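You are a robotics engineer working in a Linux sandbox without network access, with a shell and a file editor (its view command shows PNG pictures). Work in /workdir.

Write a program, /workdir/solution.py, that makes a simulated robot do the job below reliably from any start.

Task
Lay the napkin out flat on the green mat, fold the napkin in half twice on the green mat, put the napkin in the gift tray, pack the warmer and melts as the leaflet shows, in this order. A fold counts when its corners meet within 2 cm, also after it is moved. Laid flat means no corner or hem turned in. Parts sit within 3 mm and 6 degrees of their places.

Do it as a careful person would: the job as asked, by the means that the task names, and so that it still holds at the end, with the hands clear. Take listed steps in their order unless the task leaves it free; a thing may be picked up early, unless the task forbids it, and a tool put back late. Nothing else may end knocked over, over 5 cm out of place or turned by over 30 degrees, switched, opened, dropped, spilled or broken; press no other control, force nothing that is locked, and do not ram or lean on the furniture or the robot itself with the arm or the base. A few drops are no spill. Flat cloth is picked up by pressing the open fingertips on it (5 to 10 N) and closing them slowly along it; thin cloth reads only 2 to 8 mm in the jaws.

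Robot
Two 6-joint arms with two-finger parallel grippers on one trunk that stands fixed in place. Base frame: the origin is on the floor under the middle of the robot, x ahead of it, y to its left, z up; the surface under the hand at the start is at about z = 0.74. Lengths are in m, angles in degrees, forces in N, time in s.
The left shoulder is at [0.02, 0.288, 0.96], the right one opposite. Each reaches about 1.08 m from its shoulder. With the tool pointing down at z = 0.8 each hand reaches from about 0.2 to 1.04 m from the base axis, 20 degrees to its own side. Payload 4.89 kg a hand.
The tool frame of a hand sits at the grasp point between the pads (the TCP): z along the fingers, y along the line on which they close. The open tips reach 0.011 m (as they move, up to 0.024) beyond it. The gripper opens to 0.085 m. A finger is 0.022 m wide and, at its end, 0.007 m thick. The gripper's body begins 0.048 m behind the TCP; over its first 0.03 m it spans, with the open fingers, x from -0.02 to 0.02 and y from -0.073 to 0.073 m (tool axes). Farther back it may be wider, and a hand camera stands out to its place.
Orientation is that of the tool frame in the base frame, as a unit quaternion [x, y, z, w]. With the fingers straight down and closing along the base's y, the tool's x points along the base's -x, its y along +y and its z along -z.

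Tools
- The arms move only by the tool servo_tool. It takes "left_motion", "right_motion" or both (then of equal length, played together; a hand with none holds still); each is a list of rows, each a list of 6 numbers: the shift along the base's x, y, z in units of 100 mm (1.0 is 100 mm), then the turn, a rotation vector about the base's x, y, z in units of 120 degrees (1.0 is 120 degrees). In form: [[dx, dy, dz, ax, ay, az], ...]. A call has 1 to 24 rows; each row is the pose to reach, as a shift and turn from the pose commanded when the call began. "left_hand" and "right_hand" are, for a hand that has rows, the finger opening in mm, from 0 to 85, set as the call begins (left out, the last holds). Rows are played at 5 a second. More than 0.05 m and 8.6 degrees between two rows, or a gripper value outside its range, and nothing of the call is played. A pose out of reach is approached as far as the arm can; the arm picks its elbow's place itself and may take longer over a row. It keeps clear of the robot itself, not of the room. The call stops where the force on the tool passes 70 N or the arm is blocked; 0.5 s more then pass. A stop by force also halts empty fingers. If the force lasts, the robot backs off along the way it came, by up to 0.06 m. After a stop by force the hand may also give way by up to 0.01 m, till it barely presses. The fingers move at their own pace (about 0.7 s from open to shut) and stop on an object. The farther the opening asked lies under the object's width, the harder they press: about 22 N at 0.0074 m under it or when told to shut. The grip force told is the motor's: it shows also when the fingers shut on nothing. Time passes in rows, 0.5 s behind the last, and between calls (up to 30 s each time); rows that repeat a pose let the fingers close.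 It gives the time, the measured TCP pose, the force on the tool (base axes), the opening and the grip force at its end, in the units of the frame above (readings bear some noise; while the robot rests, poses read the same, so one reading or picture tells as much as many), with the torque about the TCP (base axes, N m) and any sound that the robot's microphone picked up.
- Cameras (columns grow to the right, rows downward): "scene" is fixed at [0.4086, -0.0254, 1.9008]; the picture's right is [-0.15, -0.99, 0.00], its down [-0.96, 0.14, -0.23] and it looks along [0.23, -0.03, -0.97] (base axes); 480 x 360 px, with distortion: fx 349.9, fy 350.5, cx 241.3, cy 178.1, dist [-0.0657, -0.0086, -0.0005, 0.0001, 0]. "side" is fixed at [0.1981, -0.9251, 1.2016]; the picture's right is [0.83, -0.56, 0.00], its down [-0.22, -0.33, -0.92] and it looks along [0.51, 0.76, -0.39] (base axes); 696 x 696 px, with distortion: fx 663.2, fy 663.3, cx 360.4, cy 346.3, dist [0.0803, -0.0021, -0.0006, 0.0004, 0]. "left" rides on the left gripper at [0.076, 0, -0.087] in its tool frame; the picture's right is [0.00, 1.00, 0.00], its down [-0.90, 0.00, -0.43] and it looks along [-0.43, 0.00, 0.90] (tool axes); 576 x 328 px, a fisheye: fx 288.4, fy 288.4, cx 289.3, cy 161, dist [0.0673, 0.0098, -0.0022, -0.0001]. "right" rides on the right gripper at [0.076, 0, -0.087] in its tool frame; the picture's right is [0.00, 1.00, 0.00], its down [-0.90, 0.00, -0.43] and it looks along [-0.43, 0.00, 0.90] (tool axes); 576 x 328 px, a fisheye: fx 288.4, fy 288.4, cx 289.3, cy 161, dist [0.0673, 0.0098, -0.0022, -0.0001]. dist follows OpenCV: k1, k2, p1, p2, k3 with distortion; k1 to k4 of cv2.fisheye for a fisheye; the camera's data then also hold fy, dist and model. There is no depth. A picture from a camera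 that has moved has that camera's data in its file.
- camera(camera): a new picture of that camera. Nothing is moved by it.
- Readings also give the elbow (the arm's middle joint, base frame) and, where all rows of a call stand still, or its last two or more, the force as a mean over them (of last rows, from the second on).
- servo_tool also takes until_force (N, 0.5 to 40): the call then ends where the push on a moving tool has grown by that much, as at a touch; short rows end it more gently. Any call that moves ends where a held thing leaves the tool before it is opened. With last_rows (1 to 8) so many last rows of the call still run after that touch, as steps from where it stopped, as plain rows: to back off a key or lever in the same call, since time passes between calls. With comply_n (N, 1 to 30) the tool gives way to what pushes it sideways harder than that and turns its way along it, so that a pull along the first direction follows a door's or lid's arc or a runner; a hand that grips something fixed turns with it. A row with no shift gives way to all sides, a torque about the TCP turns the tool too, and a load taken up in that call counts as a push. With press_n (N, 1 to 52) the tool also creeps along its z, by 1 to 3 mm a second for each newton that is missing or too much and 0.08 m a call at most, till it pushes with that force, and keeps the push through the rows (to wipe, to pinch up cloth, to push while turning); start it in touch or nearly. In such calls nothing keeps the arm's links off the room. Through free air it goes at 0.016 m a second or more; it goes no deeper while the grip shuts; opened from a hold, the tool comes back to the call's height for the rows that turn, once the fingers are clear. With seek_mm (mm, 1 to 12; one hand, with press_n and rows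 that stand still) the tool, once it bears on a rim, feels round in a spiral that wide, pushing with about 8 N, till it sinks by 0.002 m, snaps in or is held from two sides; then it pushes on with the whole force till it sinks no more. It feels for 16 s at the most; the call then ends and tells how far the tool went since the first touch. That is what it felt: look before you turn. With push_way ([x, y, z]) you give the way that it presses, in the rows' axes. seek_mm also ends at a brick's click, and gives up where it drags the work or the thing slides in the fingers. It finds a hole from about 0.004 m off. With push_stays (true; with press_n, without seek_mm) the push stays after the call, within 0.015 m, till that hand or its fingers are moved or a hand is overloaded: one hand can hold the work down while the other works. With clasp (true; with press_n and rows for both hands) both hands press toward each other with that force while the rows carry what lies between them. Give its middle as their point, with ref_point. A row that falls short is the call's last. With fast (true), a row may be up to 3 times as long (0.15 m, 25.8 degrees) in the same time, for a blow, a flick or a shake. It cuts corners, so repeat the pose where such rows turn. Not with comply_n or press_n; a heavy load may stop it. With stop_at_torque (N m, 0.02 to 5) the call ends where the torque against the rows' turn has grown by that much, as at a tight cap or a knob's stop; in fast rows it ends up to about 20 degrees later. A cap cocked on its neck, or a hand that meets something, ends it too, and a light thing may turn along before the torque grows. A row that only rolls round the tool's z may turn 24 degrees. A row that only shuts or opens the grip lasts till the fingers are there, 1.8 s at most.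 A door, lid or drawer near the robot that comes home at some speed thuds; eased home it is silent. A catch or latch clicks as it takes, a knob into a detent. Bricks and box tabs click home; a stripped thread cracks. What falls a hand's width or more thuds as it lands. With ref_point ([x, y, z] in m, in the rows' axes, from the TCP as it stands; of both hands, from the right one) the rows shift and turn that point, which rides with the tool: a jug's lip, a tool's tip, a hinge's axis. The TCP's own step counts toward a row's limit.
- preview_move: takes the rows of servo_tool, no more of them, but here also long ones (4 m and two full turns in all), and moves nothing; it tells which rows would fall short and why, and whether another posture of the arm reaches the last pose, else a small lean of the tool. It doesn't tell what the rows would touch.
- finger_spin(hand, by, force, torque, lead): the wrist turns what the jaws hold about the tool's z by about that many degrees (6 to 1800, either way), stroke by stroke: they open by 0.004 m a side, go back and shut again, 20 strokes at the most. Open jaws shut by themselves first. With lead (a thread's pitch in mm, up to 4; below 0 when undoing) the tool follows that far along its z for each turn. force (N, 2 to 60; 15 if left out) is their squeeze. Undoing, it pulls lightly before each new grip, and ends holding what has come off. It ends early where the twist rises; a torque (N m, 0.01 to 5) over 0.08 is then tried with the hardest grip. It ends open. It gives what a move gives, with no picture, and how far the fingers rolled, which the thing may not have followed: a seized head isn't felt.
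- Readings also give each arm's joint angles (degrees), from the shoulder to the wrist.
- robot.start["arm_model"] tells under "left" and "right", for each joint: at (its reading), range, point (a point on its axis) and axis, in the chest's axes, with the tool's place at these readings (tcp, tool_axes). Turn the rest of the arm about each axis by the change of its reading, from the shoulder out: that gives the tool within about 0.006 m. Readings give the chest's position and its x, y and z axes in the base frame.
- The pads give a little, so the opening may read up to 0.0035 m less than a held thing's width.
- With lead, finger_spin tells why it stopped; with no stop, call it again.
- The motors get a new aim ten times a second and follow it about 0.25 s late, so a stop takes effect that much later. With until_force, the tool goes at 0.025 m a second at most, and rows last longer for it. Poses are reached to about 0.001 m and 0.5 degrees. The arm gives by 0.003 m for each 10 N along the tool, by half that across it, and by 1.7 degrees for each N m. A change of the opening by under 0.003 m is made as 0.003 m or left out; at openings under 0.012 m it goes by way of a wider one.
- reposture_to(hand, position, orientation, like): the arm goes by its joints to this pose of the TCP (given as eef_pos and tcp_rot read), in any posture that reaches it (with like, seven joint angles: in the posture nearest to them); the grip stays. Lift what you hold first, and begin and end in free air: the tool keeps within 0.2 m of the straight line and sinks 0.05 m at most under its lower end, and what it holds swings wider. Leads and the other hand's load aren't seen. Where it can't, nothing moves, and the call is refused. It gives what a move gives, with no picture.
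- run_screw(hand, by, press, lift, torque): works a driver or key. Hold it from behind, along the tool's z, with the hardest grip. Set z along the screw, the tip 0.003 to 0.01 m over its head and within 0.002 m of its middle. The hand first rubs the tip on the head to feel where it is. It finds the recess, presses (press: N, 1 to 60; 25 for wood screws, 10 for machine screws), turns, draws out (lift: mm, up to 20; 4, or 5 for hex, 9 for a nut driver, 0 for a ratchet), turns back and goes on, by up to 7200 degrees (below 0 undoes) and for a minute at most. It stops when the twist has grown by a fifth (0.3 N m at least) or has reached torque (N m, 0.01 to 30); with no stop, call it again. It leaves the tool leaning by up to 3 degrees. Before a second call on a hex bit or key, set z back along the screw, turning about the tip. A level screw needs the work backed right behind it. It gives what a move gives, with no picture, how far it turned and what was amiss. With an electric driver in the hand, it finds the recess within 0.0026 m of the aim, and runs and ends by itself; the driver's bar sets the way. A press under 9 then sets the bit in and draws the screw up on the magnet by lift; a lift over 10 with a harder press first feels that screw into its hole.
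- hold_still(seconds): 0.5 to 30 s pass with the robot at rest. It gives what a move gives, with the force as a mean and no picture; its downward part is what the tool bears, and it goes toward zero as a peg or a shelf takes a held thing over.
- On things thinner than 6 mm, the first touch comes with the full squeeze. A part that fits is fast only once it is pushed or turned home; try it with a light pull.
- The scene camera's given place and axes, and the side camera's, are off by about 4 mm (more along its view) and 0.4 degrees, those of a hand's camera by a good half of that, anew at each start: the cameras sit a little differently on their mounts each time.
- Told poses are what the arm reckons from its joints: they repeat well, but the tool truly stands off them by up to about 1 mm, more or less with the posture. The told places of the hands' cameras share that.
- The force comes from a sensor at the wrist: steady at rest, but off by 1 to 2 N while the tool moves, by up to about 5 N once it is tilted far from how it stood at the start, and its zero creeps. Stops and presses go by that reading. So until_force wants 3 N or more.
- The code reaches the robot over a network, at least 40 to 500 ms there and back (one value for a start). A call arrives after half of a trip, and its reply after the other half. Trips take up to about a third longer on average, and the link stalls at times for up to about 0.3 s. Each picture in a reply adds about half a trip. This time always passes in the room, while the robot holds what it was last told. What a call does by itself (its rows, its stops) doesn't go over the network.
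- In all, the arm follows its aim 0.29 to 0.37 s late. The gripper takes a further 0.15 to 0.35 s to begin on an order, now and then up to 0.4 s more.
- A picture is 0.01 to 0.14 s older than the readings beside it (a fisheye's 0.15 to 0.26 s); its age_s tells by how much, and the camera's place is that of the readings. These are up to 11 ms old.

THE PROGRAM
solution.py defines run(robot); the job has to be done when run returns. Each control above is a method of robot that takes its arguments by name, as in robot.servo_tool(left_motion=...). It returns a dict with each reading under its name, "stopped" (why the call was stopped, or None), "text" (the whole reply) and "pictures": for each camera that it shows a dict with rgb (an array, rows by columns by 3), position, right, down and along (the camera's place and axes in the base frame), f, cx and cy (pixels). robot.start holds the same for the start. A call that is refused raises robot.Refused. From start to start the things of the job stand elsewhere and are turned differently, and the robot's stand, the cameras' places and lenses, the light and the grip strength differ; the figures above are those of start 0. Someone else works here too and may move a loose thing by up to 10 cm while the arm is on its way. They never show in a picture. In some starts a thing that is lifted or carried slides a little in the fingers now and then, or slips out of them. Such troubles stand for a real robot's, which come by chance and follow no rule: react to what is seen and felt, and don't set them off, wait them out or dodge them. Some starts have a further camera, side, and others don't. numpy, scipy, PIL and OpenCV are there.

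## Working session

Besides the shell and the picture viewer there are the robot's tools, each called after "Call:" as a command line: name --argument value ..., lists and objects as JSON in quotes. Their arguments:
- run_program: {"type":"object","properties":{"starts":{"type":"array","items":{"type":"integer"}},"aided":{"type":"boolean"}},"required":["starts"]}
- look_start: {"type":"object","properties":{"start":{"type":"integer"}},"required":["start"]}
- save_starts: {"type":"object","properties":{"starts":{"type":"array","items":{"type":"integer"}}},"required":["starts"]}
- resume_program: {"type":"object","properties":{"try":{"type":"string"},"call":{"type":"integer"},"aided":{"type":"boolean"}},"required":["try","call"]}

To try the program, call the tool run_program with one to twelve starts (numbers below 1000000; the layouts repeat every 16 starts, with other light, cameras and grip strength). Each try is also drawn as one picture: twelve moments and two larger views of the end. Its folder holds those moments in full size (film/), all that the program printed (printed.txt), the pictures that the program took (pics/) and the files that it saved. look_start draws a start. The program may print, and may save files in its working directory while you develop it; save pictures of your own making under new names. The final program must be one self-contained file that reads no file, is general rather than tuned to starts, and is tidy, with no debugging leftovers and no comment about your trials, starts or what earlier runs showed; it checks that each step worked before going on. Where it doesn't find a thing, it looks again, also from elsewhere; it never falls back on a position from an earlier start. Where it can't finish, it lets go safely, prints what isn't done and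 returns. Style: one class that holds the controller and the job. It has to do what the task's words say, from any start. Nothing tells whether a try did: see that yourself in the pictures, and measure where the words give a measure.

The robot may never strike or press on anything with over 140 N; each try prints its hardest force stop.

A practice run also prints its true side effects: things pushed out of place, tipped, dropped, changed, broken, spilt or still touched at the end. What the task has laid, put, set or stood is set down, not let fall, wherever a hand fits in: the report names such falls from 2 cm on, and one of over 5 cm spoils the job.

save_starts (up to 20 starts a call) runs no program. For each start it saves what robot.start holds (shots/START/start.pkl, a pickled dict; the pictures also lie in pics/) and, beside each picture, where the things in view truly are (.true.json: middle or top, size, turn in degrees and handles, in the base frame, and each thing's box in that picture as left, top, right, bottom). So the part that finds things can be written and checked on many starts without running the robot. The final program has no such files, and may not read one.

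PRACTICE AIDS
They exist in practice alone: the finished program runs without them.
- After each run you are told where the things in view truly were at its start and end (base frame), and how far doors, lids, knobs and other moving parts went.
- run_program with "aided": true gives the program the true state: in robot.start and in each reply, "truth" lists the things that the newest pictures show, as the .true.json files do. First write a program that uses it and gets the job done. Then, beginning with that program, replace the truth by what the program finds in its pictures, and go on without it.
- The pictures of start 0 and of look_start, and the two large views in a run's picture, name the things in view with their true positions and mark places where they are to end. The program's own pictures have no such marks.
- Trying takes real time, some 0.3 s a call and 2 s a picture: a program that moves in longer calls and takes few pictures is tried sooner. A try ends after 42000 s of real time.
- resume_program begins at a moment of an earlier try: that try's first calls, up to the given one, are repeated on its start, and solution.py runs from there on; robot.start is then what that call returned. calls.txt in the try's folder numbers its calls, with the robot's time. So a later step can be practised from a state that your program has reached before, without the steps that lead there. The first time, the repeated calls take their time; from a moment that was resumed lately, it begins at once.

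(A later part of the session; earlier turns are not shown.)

```bash
cd /workdir; ls; ls src; cat mk.sh
```

```text
crop.py
ds.py
fake.py
geo.py
lefts.py
lg.sh
lib.py
mk.sh
mont.py
old
pick.py
pics
runs
shots
show.py
sidecrop.py
sides.py
solution.py
src
start0
strip.py
t1.py
t2.py
t3.py
t4.py
tail_notes.py
tip2.py
tipcrop.py
tips1.py
v
a_head.py
b_motion.py
c_cloth_vision.py
d_cloth.py
run1.py
run10.py
run11.py
run12.py
run13.py
run14.py
run15.py
run16.py
run2.py
run3.py
run4.py
run5.py
run6.py
run7.py
run8.py
run9.py
x_common.py
z_dev.py
#!/bin/sh
cd /workdir; cat src/a_head.py src/b_motion.py src/c_cloth_vision.py src/d_cloth.py src/z_dev.py src/x_common.py src/$1.py > solution.py; python3 -c "import ast;ast.parse(open('solution.py').read())"
```

```bash
cd /workdir; cat src/a_head.py src/b_motion.py
```

```text
"""Spread, fold and pack a napkin, then pack a melt warmer and its wax melts into a gift tray."""
import cv2
import numpy as np
from scipy import ndimage, optimize
from scipy.spatial.transform import Rotation

HANDS = ("left", "right")
TABLE = 0.74
SHOULDER_Z = 0.96
ARM_AXIS = {"left": np.array([0.06, 0.42]), "right": np.array([0.06, -0.42])}
WRIST_TURN = 168.0     # how far a hand turns either way from the plane of its arm
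TIP = 0.023            # how far nearly shut fingertips reach beyond the TCP
MAT = 0.44
NAPKIN = 0.335
CELL = 0.0015          # metres per pixel in top views of the mat


def unit(degrees):
    return np.array([np.cos(np.radians(degrees)), np.sin(np.radians(degrees))])


def heading(v):
    return float(np.degrees(np.arctan2(v[1], v[0])))


def wrap(degrees, period=360.0):
    return (degrees + period / 2) % period - period / 2


def norm(v):
    return np.linalg.norm(v, axis=-1)


def disc(radius):
    size = 2 * int(round(radius)) + 1
    return cv2.getStructuringElement(cv2.MORPH_ELLIPSE, (size, size))


def project(pic, points):
    """Pixels at which a picture shows points of the base frame."""
    d = np.asarray(points, float) - pic["position"]
    x, y, z = d @ pic["right"], d @ pic["down"], d @ pic["along"]
    k = pic.get("dist", np.zeros(5))
    if pic.get("model") == "fisheye":
        r = np.maximum(np.hypot(x, y), 1e-9)
        t = np.arctan2(r, z)
        s = t * np.polyval([k[3], k[2], k[1], k[0], 1.0], t * t) / r
        u, v = x * s, y * s
    else:
        a, b = x / np.maximum(z, 1e-3), y / np.maximum(z, 1e-3)
        r2 = np.minimum(a * a + b * b, 1.5)
        s = np.polyval([k[4], k[1], k[0], 1.0], r2)
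        u = a * s + 2 * k[2] * a * b + k[3] * (r2 + 2 * a * a)
        v = b * s + k[2] * (r2 + 2 * b * b) + 2 * k[3] * a * b
    return np.stack([u * pic["f"] + pic["cx"], v * pic.get("fy", pic["f"]) + pic["cy"]], -1)


def grid(centre, half_x, half_y, cell):
    """The x and y of every pixel of a top view; rows run along x, columns along y."""
    xs = centre[0] + np.arange(-round(half_x / cell), round(half_x / cell) + 1) * cell
    ys = centre[1] + np.arange(-round(half_y / cell), round(half_y / cell) + 1) * cell
    return np.stack(np.meshgrid(xs, ys, indexing="ij"), -1)


def top_view(pic, xy, z):
    """The picture's colours on the level z, and which of them the camera really sees."""
    uv = project(pic, np.concatenate([xy, np.full(xy.shape[:-1] + (1,), z)], -1)).astype(np.float32)
    seen = cv2.remap(pic["free"], uv[..., 0], uv[..., 1], cv2.INTER_LINEAR) == 255
    rgb = cv2.remap(np.ascontiguousarray(pic["rgb"]), uv[..., 0], uv[..., 1], cv2.INTER_LINEAR)
    return rgb.astype(np.float32), seen


def tints(rgb):
    """Red over green and green over blue, as logarithms: they hardly change with shade."""
    logs = np.log(rgb + 8.0)
    return logs[..., 0] - logs[..., 1], logs[..., 1] - logs[..., 2]


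def largest(mask, weight=None):
    labels, count = ndimage.label(mask)
    if not count:
        return np.zeros(mask.shape, bool)
    sizes = ndimage.sum(mask if weight is None else weight, labels, np.arange(1, count + 1))
    return labels == 1 + np.argmax(sizes)


class GiftPacker:
    """The controller and the job.

    A pose is [x, y, z, yaw, lean x, lean y]. Yaw is the heading of the hand: its camera trails
    and its jaws close across it. Lean is the level way in which the fingers point, in degrees.
    """

    def __init__(self, robot):
        self.robot = robot
        self.now = robot.start
        self.mat = None
        self.twist = {}

    # ------------------------------------------------------------------ motion

    @staticmethod
    def attitude(pose):
        lean = Rotation.from_rotvec([pose[5], -pose[4], 0.0], degrees=True)
        return lean * Rotation.from_euler("yz", [180.0, pose[3]], degrees=True)

    @staticmethod
    def facing(hand, xy):
        """The heading of the arm's plane when the hand is over xy."""
        out = xy - ARM_AXIS[hand]
        offset = np.degrees(np.arcsin(min(0.134 / norm(out), 1.0)))
        return heading(out) + (offset if hand == "left" else -offset)

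    def pose(self, hand):
        place, turn = np.array(self.now[hand + "_eef_pos"]), Rotation.from_quat(self.now[hand + "_tcp_rot"])
        along = turn.apply([0.0, 0.0, 1.0])
        lean = along[:2] / max(norm(along[:2]), 1e-9) * np.degrees(np.arccos(np.clip(-along[2], -1, 1)))
        upright = Rotation.from_rotvec([-lean[1], lean[0], 0.0], degrees=True) * turn
        facing = self.facing(hand, place[:2])
        return np.array([*place, facing + wrap(heading(upright.apply([-1.0, 0.0, 0.0])) - facing), *lean])

    def width(self, hand):
        return self.now[hand + "_width"]

    def reaches(self, hand, pose):
        along = self.attitude(pose).apply([0.0, 0.0, 1.0])
        wrist = np.asarray(pose[:3]) - 0.242 * along
        out = wrist[:2] - ARM_AXIS[hand]
        pitch = np.arctan2(along[:2] @ out / norm(out), -along[2])
        radius = np.sqrt(max(out @ out - 0.134 ** 2, 0.0))
        return np.hypot(radius - 0.1 * np.cos(pitch), wrist[2] - 0.1 * np.sin(pitch) - SHOULDER_Z) < 0.802

    def placed(self, xy, z, yaw, lean, ahead=0.0):
        """The pose that puts the point `ahead` of the TCP at xy and z."""
        pose = np.array([*xy, z, yaw, *lean])
        pose[:3] -= self.attitude(pose).apply([0.0, 0.0, ahead])
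        return pose

    def aim(self, hand, xy, z, yaw=0.0, lean=(0.0, 0.0), ahead=0.0):
        """Like placed, but where the arm would fall short the hand leans outward as needed."""
        facing, out = self.facing(hand, xy), unit(heading(xy - ARM_AXIS[hand]))
        yaw = np.clip(yaw, facing - WRIST_TURN, facing + WRIST_TURN)
        for more in range(0, 62, 2):
            pose = self.placed(xy, z, yaw, np.asarray(lean) + more * out, ahead)
            if self.reaches(hand, pose):
                break
        return pose

    def raised(self, hand, z):
        pose = self.pose(hand)
        return self.aim(hand, pose[:2], max(z, pose[2]), pose[3], pose[4:])

    def call(self, name, **arguments):
        self.now = getattr(self.robot, name)(**arguments)
        return self.now["stopped"]

    def go(self, paths, speed=0.24, grip=None, **options):
        """Take the hands through lists of poses together. Returns why the move stopped, or None."""
        paths = {hand: [self.pose(hand), *np.atleast_2d(path)] for hand, path in paths.items()}
        count = max(len(path) for path in paths.values())
        paths = {hand: np.array(path + path[-1:] * (count - len(path))) for hand, path in paths.items()}
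        spans = np.full(count - 1, 1e-3)
        for path in paths.values():
            turns = Rotation.concatenate([self.attitude(pose) for pose in path])
            steps = np.diff(path, axis=0)
            angles = np.maximum(np.degrees((turns[1:] * turns[:-1].inv()).magnitude()), norm(steps[:, 3:]))
            spans = np.maximum(spans, np.maximum(norm(steps[:, :3]) / speed, angles / 40.0))
        knots = np.concatenate([[0.0], np.cumsum(spans)])
        pace = np.ones(int(np.ceil(knots[-1] / 0.2)) + (knots[-1] > 0.3))
        pace[[0, -1]] = 0.5
        times = np.cumsum(pace) / pace.sum() * knots[-1]
        poses = {hand: np.array([np.interp(times, knots, column) for column in path.T]).T
                 for hand, path in paths.items()}
        origin = {hand: path[0] for hand, path in paths.items()}
        for part in np.array_split(np.arange(len(times)), -(-len(times) // 24)):
            arguments = dict(options)
            for hand in paths:
                back = self.attitude(origin[hand]).inv()
                arguments[hand + "_motion"] = [
                    [*((pose[:3] - origin[hand][:3]) * 10).tolist(),
                     *((self.attitude(pose) * back).as_rotvec(degrees=True) / 120).tolist()]
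                    for pose in poses[hand][part]]
                if grip and hand in grip:
                    arguments[hand + "_hand"] = float(grip[hand])
                origin[hand] = poses[hand][part[-1]]
            if self.call("servo_tool", **arguments):
                return self.now["stopped"]
        return None

    def stay(self, hands, rows=1, grip=None, **options):
        """Rows that stand still: to open, shut or press."""
        for hand in hands:
            options[hand + "_motion"] = [[0.0] * 6] * rows
            if grip is not None:
                options[hand + "_hand"] = float(grip)
        return self.call("servo_tool", **options)

    def look(self, camera):
        return self.unmasked(camera, self.robot.camera(camera=camera)["pictures"][camera])

    def unmasked(self, camera, pic):
        """The picture with "free" added: the pixels that the camera's own fingers do not cover."""
        free = np.full(pic["rgb"].shape[:2], 255, np.uint8)
        if camera in HANDS:
            pose, half = self.pose(camera), self.width(camera) / 2
            tip = 0.027 - 0.014 * (half / 0.0425) ** 3
            for side in (-1, 1):
                for x, ys, zs in ((0.013, (-0.003, 0.011), (-0.03, tip)), (0.018, (0.0, 0.018), (-0.04, tip - 0.022)),
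                                  (0.022, (-0.006, 0.034), (-0.06, tip - 0.036))):
                    box = [(sx * x, side * (half + y), z) for sx in (-1, 1) for y in ys for z in zs]
                    pixels = project(pic, pose[:3] + self.attitude(pose).apply(box))
                    cv2.fillConvexPoly(free, cv2.convexHull(pixels.astype(np.int32)), 0)
        return dict(pic, free=free)
```

```bash
cd /workdir; cat src/c_cloth_vision.py src/d_cloth.py
```

```text
    # ------------------------------------------------------------------ seeing the mat and the napkin

    @staticmethod
    def find_mat(pics):
        """The middle of the green square, from pictures that may each show only part of it."""
        cell = 0.004
        xy = grid((0.7, 0.1), 0.55, 0.7, cell)
        votes = np.zeros(xy.shape[:2], np.float32)
        for pic in pics:
            rgb, seen = top_view(pic, xy, TABLE)
            red, yellow = tints(cv2.GaussianBlur(rgb, (0, 0), 1.0))
            green = seen & (red < -0.1) & (yellow > 0.22)
            votes += cv2.morphologyEx(green.astype(np.uint8), cv2.MORPH_OPEN, disc(2))
        side = int(round(MAT / cell)) | 1
        inside = cv2.boxFilter(np.minimum(votes, 1.0), -1, (side, side), borderType=cv2.BORDER_CONSTANT)
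        if inside.max() < 0.3:
            return None
        return xy[inside > inside.max() - 0.002].mean(0)

    def see_cloth(self, pic):
        """The napkin as seen from above: its mask, its area and its outline."""
        xy = grid(self.mat + (0.07, 0.08), 0.30, 0.31, CELL)
        rgb, seen = top_view(pic, xy, TABLE + 0.003)
        rgb = cv2.GaussianBlur(rgb, (0, 0), 0.8)
        red, yellow = tints(rgb)
        on_mat = seen & (np.abs(xy - self.mat).max(-1) < MAT / 2 - 0.007)
        green = on_mat & (red < -0.08)
        if green.sum() < 500:
            return None
        mat_red, mat_light = np.median(red[green]), np.median(rgb[..., 1][green])
        strong = seen & (red > 0.4) & (red > 0.75 * yellow) & (rgb[..., 0] > 0.3 * mat_light)
        pale = on_mat & (red > 0.2 * mat_red) & ((rgb[..., 0] > 0.95 * mat_light) | (red > 0.25))
        strong = cv2.morphologyEx(strong.astype(np.uint8), cv2.MORPH_CLOSE, disc(5)) > 0
        mask = cv2.morphologyEx((strong | pale).astype(np.uint8), cv2.MORPH_OPEN, disc(1)) > 0
        labels, count = ndimage.label(mask)
        sizes = ndimage.sum(strong & on_mat, labels, np.arange(count + 1)) * CELL ** 2
        mask = ndimage.binary_fill_holes(mask & (sizes > 0.0003)[labels])
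        rim = mask & ~ndimage.binary_erosion(mask) & ndimage.binary_erosion(seen, iterations=3)
        if rim.sum() < 20:
            return None
        return {"xy": xy, "rgb": rgb, "mask": mask, "area": mask.sum() * CELL ** 2, "outline": xy[rim]}

    @staticmethod
    def inward_at(cloth, point, radius=0.045):
        """The way from a point of the outline into the napkin, and how much of a disc there it fills."""
        near = cloth["xy"][cloth["mask"]] - point
        near = near[norm(near) < radius]
        if not len(near):
            return 0.0, 0.0
        return heading(near.mean(0)), len(near) * CELL ** 2 / (np.pi * radius ** 2)

    @staticmethod
    def edges_round(outline, tip, inward, nearest, farthest):
        """The angle between the two edges at some distance from a tip, and the point where they would meet."""
        ring = outline[(norm(outline - tip) > nearest) & (norm(outline - tip) < farthest)]
        across = (ring - tip) @ unit(inward + 90)
        edges = []
        for points in (ring[across > 0], ring[across <= 0]):
            if len(points) < 8:
                return 0.0, tip
            middle = points.mean(0)
            way = np.linalg.svd(points - middle, full_matrices=False)[2][0]
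            edges.append((middle, way * np.sign(way @ (middle - tip))))
        (first, one), (second, other) = edges
        angle = abs(wrap(heading(one) - heading(other)))
        if not 30 < angle < 150:
            return angle, tip
        return angle, first + one * np.linalg.solve(np.column_stack([one, -other]), second - first)[0]

    def corner_near(self, cloth, place, inward, within):
        """The tip of the outline near a place, and how far it is from being a plain square corner."""
        outline = cloth["outline"]
        near = outline[norm(outline - place) < within]
        if len(near) < 8:
            return None
        tip = near[np.argmin(near @ unit(inward))]
        angle = self.edges_round(outline, tip, inward, 0.008, 0.04)[0]
        wide, apex = self.edges_round(outline, tip, inward, 0.04, 0.11)
        cut = (tip - apex) @ unit(inward)
        flaw = max((angle - 90) / 24, (90 - angle) / 42, abs(wide - 90) / 16, cut / 0.011, norm(tip - apex) / 0.018)
        return {"tip": tip, "inward": inward, "angle": angle, "wide": wide, "gap": cut, "flaw": flaw, "clean": flaw < 1}

    def corners(self, cloth):
        """The four corners of a napkin that lies roughly square, counterclockwise from the near left one."""
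        turn = wrap(cv2.minAreaRect(cloth["outline"].astype(np.float32) * 1000)[2], 90)
        return [self.corner_near(cloth, self.mat, inward, 1.0) for inward in turn - 45 + 90 * np.arange(4)]

    def measure(self, cloth):
        """The lengths of the four sides, and how far the outline strays from them."""
        tips = np.array([corner["tip"] for corner in self.corners(cloth)])
        sides = np.roll(tips, -1, 0) - tips
        inside = np.min([(cloth["outline"] - tip) @ unit(heading(side) + 90) for tip, side in zip(tips, sides)], 0)
        return norm(sides), np.abs(inside).max()

    def is_flat(self, cloth):
        corners, (sides, stray) = self.corners(cloth), self.measure(cloth)
        return (all(corner["clean"] and np.abs(corner["tip"] - self.mat).max() < MAT / 2 for corner in corners)
                and sides.min() > NAPKIN - 0.027 and stray < 0.017 and cloth["area"] > 0.91 * NAPKIN ** 2)

    def is_folded(self, cloth, times):
        sides, stray = self.measure(cloth)
        wanted = NAPKIN / 2 * np.array([1, 2, 1, 2] if times == 1 else [1, 1, 1, 1])
        return np.abs(sides - wanted).max() < 0.03 and stray < 0.025

    # ------------------------------------------------------------------ handling the napkin

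    PRESS_OFF, EDGE2, INSET = True, False, 0.027

    def on_mat(self, x, y):
        return self.mat + (x, y)

    def park(self, hand):
        return self.aim(hand, self.on_mat(-0.12, 0.27) if hand == "left" else self.on_mat(-0.17, -0.44), 1.0)

    def survey(self):
        """Look down on the whole mat with the left hand, the right one out of the way."""
        self.go({"left": [self.raised("left", 0.86), self.aim("left", self.on_mat(-0.11, 0.02), 1.17)],
                 "right": [self.raised("right", 0.86), self.park("right")]}, grip=dict.fromkeys(HANDS, 85))
        return self.see_cloth(self.look("left"))

    def right_view(self):
        """Look at the near half of the mat with the right hand, while the left one holds the napkin."""
        self.go({"right": [self.raised("right", 0.86), self.aim("right", self.on_mat(-0.19, -0.12), 1.02, 30)]},
                grip={"right": 85})
        return self.see_cloth(self.look("right"))

    def pinch_pose(self, hand, xy, up, yaw, pitch=0.0):
        """Fingertips level over xy; to reach, the hand leans along its heading and turns outward."""
        out = heading(xy - ARM_AXIS[hand])
        for share in np.linspace(0.0, 1.0, 10):
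            way = yaw + share * wrap(out - yaw, 180)
            for more in np.arange(0, 14 + 20 * share, 2):
                slant = pitch + more * np.sign(unit(way) @ unit(out))
                pose = self.placed(xy, TABLE + up + 0.011 * abs(np.sin(np.radians(slant))), way, slant * unit(way), TIP)
                if self.reaches(hand, pose + (0, 0, 0.07, 0, 0, 0)):
                    return pose
        return pose

    def awkward(self, hand, xy, inward):
        """From 0 up: how badly a hand gets at a place, for its reach and for the leaflet."""
        pose = self.pinch_pose(hand, xy, 0.0, inward)
        by_leaflet = xy[0] > self.mat[0] + 0.17 and xy[1] < self.mat[1] - 0.1
        return abs(wrap(pose[3] - inward, 180)) / 30 + norm(pose[4:]) / 40 + 2 * by_leaflet

    def hover(self, spots, opening, turn=0.0, pitch=0.0):
        """Open the jaws over spots of the napkin. spots: hand -> (xy, way in which the cloth will leave).

        turn is how far the hands will have to turn afterwards.
        """
        poses = {}
        for hand, (xy, inward) in spots.items():
            facing = self.facing(hand, xy)
            options = [facing + wrap(inward + flip - facing) for flip in (0, 180)]
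            yaw = min(options, key=lambda yaw: max(abs(yaw - facing), abs(yaw + turn - facing), 160))
            poses[hand] = [self.raised(hand, 0.85), self.pinch_pose(hand, xy, 0.075, yaw, pitch)]
        self.go(poses, grip=dict.fromkeys(spots, opening))

    def nip(self, spots, pitch=0.0, press=True):
        """From hovering, set the open fingertips on the spots and shut them. Returns the hands that got nothing."""
        yaws = {hand: self.pose(hand)[3] + wrap(inward - self.pose(hand)[3], 180) for hand, (_, inward) in spots.items()}
        self.go({hand: self.pinch_pose(hand, xy, 0.005 if press else 0.009, yaws[hand], pitch)
                 for hand, (xy, _) in spots.items()}, speed=0.15)
        if press:
            self.bear_down(spots, 6)
            self.stay(spots, grip=0, press_n=6)
        else:
            self.stay(spots, grip=0)
        for hand, (_, inward) in spots.items():
            self.twist[hand] = inward - self.pose(hand)[3]
        return [hand for hand in spots if not self.holds(hand)]

    def pinch(self, targets, inset, turn=0.0, corner=True):
        """Pinch the napkin up at points of its outline. targets: hand -> (point, way into the napkin)."""
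        for deeper in (0.0, 0.008):
            spots = {hand: (point + inset * unit(inward), inward) for hand, (point, inward) in targets.items()}
            self.hover(spots, 38, turn)
            for hand, (point, inward) in targets.items():
                cloth = self.see_cloth(self.look(hand))
                near = np.zeros((0, 2)) if cloth is None else cloth["outline"][norm(cloth["outline"] - point) < 0.028]
                if len(near) < 8:
                    return False
                point = near[np.argmin(near @ unit(inward) if corner else norm(near - point))]
                spots[hand] = (point + (inset + deeper) * unit(inward), inward)
            targets = {hand: targets[hand] for hand in self.nip(spots)}
            if not targets:
                return True
            self.let_go(targets)
        return False

    def bear_down(self, hands, force):
        for _ in range(4):
            self.stay(hands, 3, press_n=force)
            if all(self.now[hand + "_ft_force"][2] > 0.7 * force for hand in hands):
                break

    def holds(self, hand):
        return 0.0003 < self.width(hand) < 0.018

    def holding(self, hand, xy, up, inward, pitch=0.0):
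        """A pose with the fingertips `up` over xy and the held cloth leaving them along inward."""
        now = self.pose(hand)[3]
        yaw = now + wrap(inward - self.twist[hand] - now)
        z = TABLE + up + 0.011 * abs(np.sin(np.radians(pitch)))
        return self.aim(hand, xy, z, yaw, pitch * unit(inward), TIP)

    def abreast(self, middle, up, way, span, pitch=0.0, splay=45):
        """Poses for both hands on one edge of the napkin, which lies square to way."""
        side = 1 if -135 < wrap(way) <= 45 else -1
        return {hand: self.holding(hand, middle + sign * span / 2 * unit(way + 90), up, way - sign * splay, pitch)
                for hand, sign in (("left", side), ("right", -side))}

    def carry(self, stations, speed=0.22):
        """Take the napkin through stations; tells whether the hands still hold it."""
        stopped = self.go({hand: [station[hand] for station in stations] for hand in stations[0]}, speed=speed)
        return not stopped and all(self.holds(hand) for hand in stations[0])

    def grip_point(self, hand):
        pose = self.pose(hand)
        return pose[:3] + self.attitude(pose).apply([0.0, 0.0, TIP])

    def grip_middle(self):
        return (self.grip_point("left")[:2] + self.grip_point("right")[:2]) / 2

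    def span(self):
        return norm(self.grip_point("left")[:2] - self.grip_point("right")[:2])

    def tension(self):
        across = unit(heading(self.grip_point("left") - self.grip_point("right")))
        return (np.array(self.now["right_ft_force"]) - self.now["left_ft_force"])[:2] @ across / 2

    def tauten(self, station, span, most, step):
        """Move the hands apart until the cloth between them pulls. station: span -> poses. Returns the span then."""
        while self.tension() < 0.8 and span < most:
            span = min(span + step, most)
            if not self.carry([station(span)]):
                return None
        return span

    def let_go(self, hands, opening=36, flatten=False):
        if flatten:
            self.bear_down(hands, 3)
            self.stay(hands, grip=opening, press_n=3)
        else:
            self.stay(hands, grip=opening)
        self.go({hand: self.raised(hand, 0.85) for hand in hands})

    def abandon(self):
        """Lay whatever is still held down on the mat."""
        lifted = [hand for hand in HANDS if self.holds(hand) and self.pose(hand)[2] > TABLE + 0.08]
        others = [hand for hand in HANDS if hand not in lifted]
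        if others:
            self.let_go(others)
        if lifted:
            poses = {hand: self.pose(hand) for hand in lifted}
            middle = np.mean([pose[:2] for pose in poses.values()], 0)
            if others:
                self.go({others[0]: [self.raised(others[0], 0.9), self.park(others[0])]})
            self.go({hand: [self.raised(hand, TABLE + 0.4)]
                     + [self.aim(hand, pose[:2] - middle + self.on_mat(x, 0.02), TABLE + up, pose[3])
                        for x, up in ((-0.18, 0.4), (0.08, 0.04))] for hand, pose in poses.items()})
            self.let_go(lifted)

    # ------------------------------------------------------------------ spreading the napkin

    def trail(self, cloth, tip):
        """Hang the napkin by a tip in front of the table and draw it back over the edge.

        Its lowest corner is wiped out straight and ends nearest to the robot.
        """
        inward, fill = self.inward_at(cloth, tip)
        facing = self.facing("left", self.mat)
        yaw = facing + wrap(inward - facing)
        turn = min((wrap(-160 - inward) + more for more in (-360, 0, 360)),
                   key=lambda turn: min(max(abs(yaw + flip - facing), abs(yaw + flip + turn - facing), 160)
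                                        for flip in (-180, 0, 180)) + abs(turn) / 1000)
        self.note("tip", cloth, [tip])
        if not self.pinch({"left": (tip, inward)}, 0.027 if fill > 0.2 else 0.034, turn):
            return False
        yaw = self.pose("left")[3]

        def at(xy, up, share=1.0):
            return {"left": self.aim("left", xy, TABLE + up, yaw + share * turn, ahead=TIP)}

        brink = self.on_mat(-0.35, -0.1)
        return (self.carry([at(tip + 0.04 * unit(inward), 0.15, 0.0), at(self.on_mat(-0.1, -0.04), 0.47, 0.0)])
                and self.carry([at(brink, 0.47), at(brink, 0.21)])
                and self.carry([at(self.on_mat(-0.15, -0.08), 0.2), at(self.on_mat(0.11, 0.04), 0.09),
                                at(self.on_mat(0.23, 0.12), 0.015)]))

    def open_up(self, cloth, avoid):
        """From any heap to a napkin that lies roughly square."""
        def bluntness(point):
            inward, fill = self.inward_at(cloth, point)
            return fill + 0.1 * self.awkward("left", point, inward) + 0.3 * sum(norm(point - old) < 0.04 for old in avoid)

        tip = min(cloth["outline"][::4], key=bluntness)
        avoid.append(tip)
        for _ in range(4):
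            if not self.trail(cloth, tip):
                return False
            cloth, grip = self.right_view(), self.grip_point("left")[:2]
            if cloth is None:
                return False
            tip = cloth["outline"][np.argmax(norm(cloth["outline"] - grip))]
            self.note(f"trail L={norm(tip - grip):.3f}", cloth, [tip])
            if norm(tip - grip) > 0.4:
                break
            self.let_go(["left"])
            self.go({"right": self.park("right")})
        else:
            return False

        ring = cloth["outline"][np.abs(norm(cloth["outline"] - tip) - 0.095) < 0.002]
        hem = ring[np.argmin(ring @ unit(heading(grip - tip) + 90))]
        if not self.pinch({"right": (hem, self.inward_at(cloth, hem, 0.03)[0])}, 0.015, corner=False):
            return False
        span = self.span() - 0.005

        def at(x, up):
            return self.abreast(self.on_mat(x, span / 2 - 0.14), up, 0, span, splay=80)

        if not (self.carry([{hand: self.raised(hand, 0.9) for hand in HANDS}, at(-0.1, 0.31)])
                and self.carry([at(-0.34, 0.31), at(-0.34, 0.19)])
                and self.carry([at(-0.17, 0.18), at(0.07, 0.04), at(0.11, 0.012)])):
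            return False
        line = heading(self.grip_point("left") - self.grip_point("right"))
        self.let_go(["right"])
        cloth, grip = self.right_view(), self.grip_point("left")[:2]
        if cloth is None:
            return False
        tip = cloth["outline"][np.argmax(cloth["outline"] @ unit(line + 90))]
        self.note(f"corner d={norm(tip - grip):.3f}", cloth, [tip])
        return (0.22 < norm(tip - grip) < 0.35 and self.pinch({"right": (tip, self.inward_at(cloth, tip)[0])}, self.INSET)
                and self.lay(0, min(self.span(), 0.275)))

    def lay(self, way, span):
        """With two neighbouring corners held, hang the napkin and lay it out along x."""
        high = self.on_mat(-0.03, 0.0)
        if not self.carry([{hand: self.raised(hand, 0.86) for hand in HANDS}, self.abreast(high, 0.34, way, span)]):
            return False
        span = self.tauten(lambda wide: self.abreast(high, 0.34, way, wide), span, NAPKIN + 0.003 - 1.41 * self.INSET, 0.007)
        if span is None:
            return False
        self.note(f"hang span {span:.3f}", side=True)
        pitch = 0 if self.PRESS_OFF else 22

        def at(x, up, pitch=0.0):
            return self.abreast(self.on_mat(x, 0.0 if way else 0.02), up, way, span, pitch)

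        if way:
            laid = (self.carry([at(-0.34, 0.34), at(-0.34, 0.24)])
                    and self.carry([at(-0.15, 0.22), at(0.075, 0.05), at(0.115, 0.008)]))
        else:
            laid = (self.carry([at(0.17, 0.315)])
                    and self.carry([at(0.15, 0.29), at(0.06, 0.245), at(-0.15, 0.04, pitch), at(-0.172, 0.006, pitch)]))
        if laid:
            self.let_go(HANDS, 38, self.PRESS_OFF and max(norm(self.pose(hand)[4:]) for hand in HANDS) < 6)
        return laid

    @staticmethod
    def hem_targets(corners, first):
        """Which hand takes which end of the hem that runs from the corner `first` to the next one."""
        one, other = corners[first]["tip"], corners[(first + 1) % 4]["tip"]
        way = heading(other - one) + 90
        ends = [(one, way - 45), (other, way + 45)]
        return dict(zip(HANDS, ends[::-1] if first in (1, 2) else ends))

    def spread(self):
        """Lay the napkin out flat. Returns how it lies then, or None."""
        avoid, tried = [], []
        for _ in range(12):
            cloth = self.survey()
            if cloth is None:
                return None
            corners, (sides, stray) = self.corners(cloth), self.measure(cloth)
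            self.note("flat %d " % self.is_flat(cloth) + " ".join("%.1f" % c["flaw"] for c in corners)
                      + f" {np.round(sides * 1000).astype(int)} {stray:.3f}", cloth, [c["tip"] for c in corners])
            if self.is_flat(cloth):
                return cloth
            if self.now["clock"] > 300:
                return None

            def doubt(first):
                targets = self.hem_targets(corners, first).items()
                return (min(corners[first]["flaw"], 2) + min(corners[(first + 1) % 4]["flaw"], 2)
                        + abs(sides[first] - NAPKIN) / 0.02 + 0.7 * tried.count(first) + 0.3 * (first > 0)
                        + sum(self.awkward(hand, point + 0.03 * unit(inward), inward) for hand, (point, inward) in targets))

            first = min(range(4), key=doubt)
            if cloth["area"] > 0.062 and sides[first] > 0.24 and len(tried) < (5 if cloth["area"] > 0.09 else 3):
                tried.append(first)
                self.w("hem", first, [round(doubt(k), 1) for k in range(4)])
                done = (self.pinch(self.hem_targets(corners, first), self.INSET, 90 * (first % 2))
                        and self.lay(180 * (first in (1, 2)), min(self.span(), 0.29)))
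            else:
                tried = []
                done = self.open_up(cloth, avoid)
            if not done:
                self.note("abandon")
                self.abandon()
        return None

    # ------------------------------------------------------------------ folding the napkin

    def close_tips(self, hand, corners):
        """The tips of corners again, from the hand that hovers by them."""
        seen = self.see_cloth(self.look(hand))
        near = [seen and self.corner_near(seen, corner["tip"], corner["inward"], 0.025) for corner in corners]
        return np.array([corner["tip"] for corner in near]) if all(near) else None

    def fold(self, cloth, second):
        """Pinch both ends of the middle line, let the halves hang together and draw them down on the mat."""
        corners = self.corners(cloth)
        way, pitch, goal = (0, 8, self.on_mat(0.02, -0.03)) if second else (-90, 0, self.on_mat(-0.025, -0.095))
        hems = dict(zip(HANDS, [[corners[k] for k in hem] for hem in (((3, 0), (1, 2)) if second else ((2, 3), (0, 1)))]))
        tips = {hand: np.array([corner["tip"] for corner in hem]) for hand, hem in hems.items()}

        def spots():
            left, right = tips["left"].mean(0), tips["right"].mean(0)
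            line = heading(tips["left"][1] - tips["left"][0]) + 90 if second else heading(right - left)
            length = (right - left) @ unit(line)
            return {"left": (left + 0.02 * unit(line), line),
                    "right": (left + (length - (0.014 if second else 0.02)) * unit(line), line + 180)}

        self.hover(spots(), 44 if second else 38, pitch=pitch)
        tips = {hand: self.close_tips(hand, hems[hand]) for hand in HANDS}
        self.w("tips", [None if t is None else np.round((t - self.mat) * 1000).tolist() for t in tips.values()])
        if any(pair is None for pair in tips.values()) or self.nip(spots(), pitch):
            return False
        start, span = self.grip_middle(), self.span() + (0.0 if second else 0.004)

        def at(origin, along, up, wide=None):
            return self.abreast(origin + along * unit(way), up, way, wide or span, pitch, splay=90)

        back = -0.33 if second and self.EDGE2 else -0.23
        if not self.carry([at(start, 0.0, 0.06, self.span()), at(start, 0.0, 0.19), at(goal, back, 0.19)], 0.15):
            return False
        span = self.tauten(lambda wide: at(goal, back, 0.19, wide), span, span + (0.008 if second else 0.016), 0.004)
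        if span is None:
            return False
        self.note(f"hang {span:.3f}", side=True)
        touchdown = [at(goal, -0.22, 0.16), at(goal, -0.14, 0.135)]
        if second and self.EDGE2:
            touchdown = [at(goal, back, 0.115), at(goal, -0.14, 0.11)]
        if not self.carry([*touchdown, at(goal, -0.09, 0.1), at(goal, 0.0, 0.016 if second else 0.011)], 0.14):
            return False
        self.stay(HANDS, grip=24)
        self.carry([at(goal, 0.0, 0.1)] if second else [at(goal, 0.04, 0.009), at(goal, 0.045, 0.09)], 0.12)
        return True

    def stow(self, cloth):
        """Take the folded napkin by its last fold and draw it over the tray's rim into the bay."""
        ends = self.corners(cloth)[:1:-1]
        tips = [corner["tip"] for corner in ends]

        def spots():
            line = heading(tips[1] - tips[0])
            back = 0.015 * unit(line - 90)
            return {"left": (tips[0] + back + 0.019 * unit(line), line), "right": (tips[1] + back - 0.015 * unit(line), line + 180)}

        self.hover(spots(), 50, pitch=8)
        close = [self.close_tips(hand, [corner]) for hand, corner in zip(HANDS, ends)]
        if any(tip is None for tip in close):
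            return False
        tips = [tip[0] for tip in close]
        self.w("tips", np.round((np.array(tips) - self.mat) * 1000).tolist())
        if norm(tips[0] - tips[1]) < 0.15 or self.nip(spots(), 8, press=False):
            return False
        start, span, bay = self.grip_middle(), self.span(), self.on_mat(-0.113, -0.357)

        def at(origin, along, up):
            return self.abreast(origin + (along, 0.0), up, 0, span, 8, splay=90)

        if not self.carry([at(start, -0.04, 0.08), at(start, -0.1, 0.22), at(bay, -0.16, 0.22)], 0.16):
            return False
        self.note("hang", side=True)
        if not self.carry([at(bay, -0.16, 0.165), at(bay, -0.05, 0.14), at(bay, 0.03, 0.075), at(bay, 0.066, 0.034)], 0.12):
            return False
        self.let_go(HANDS, 24)
        return True
```

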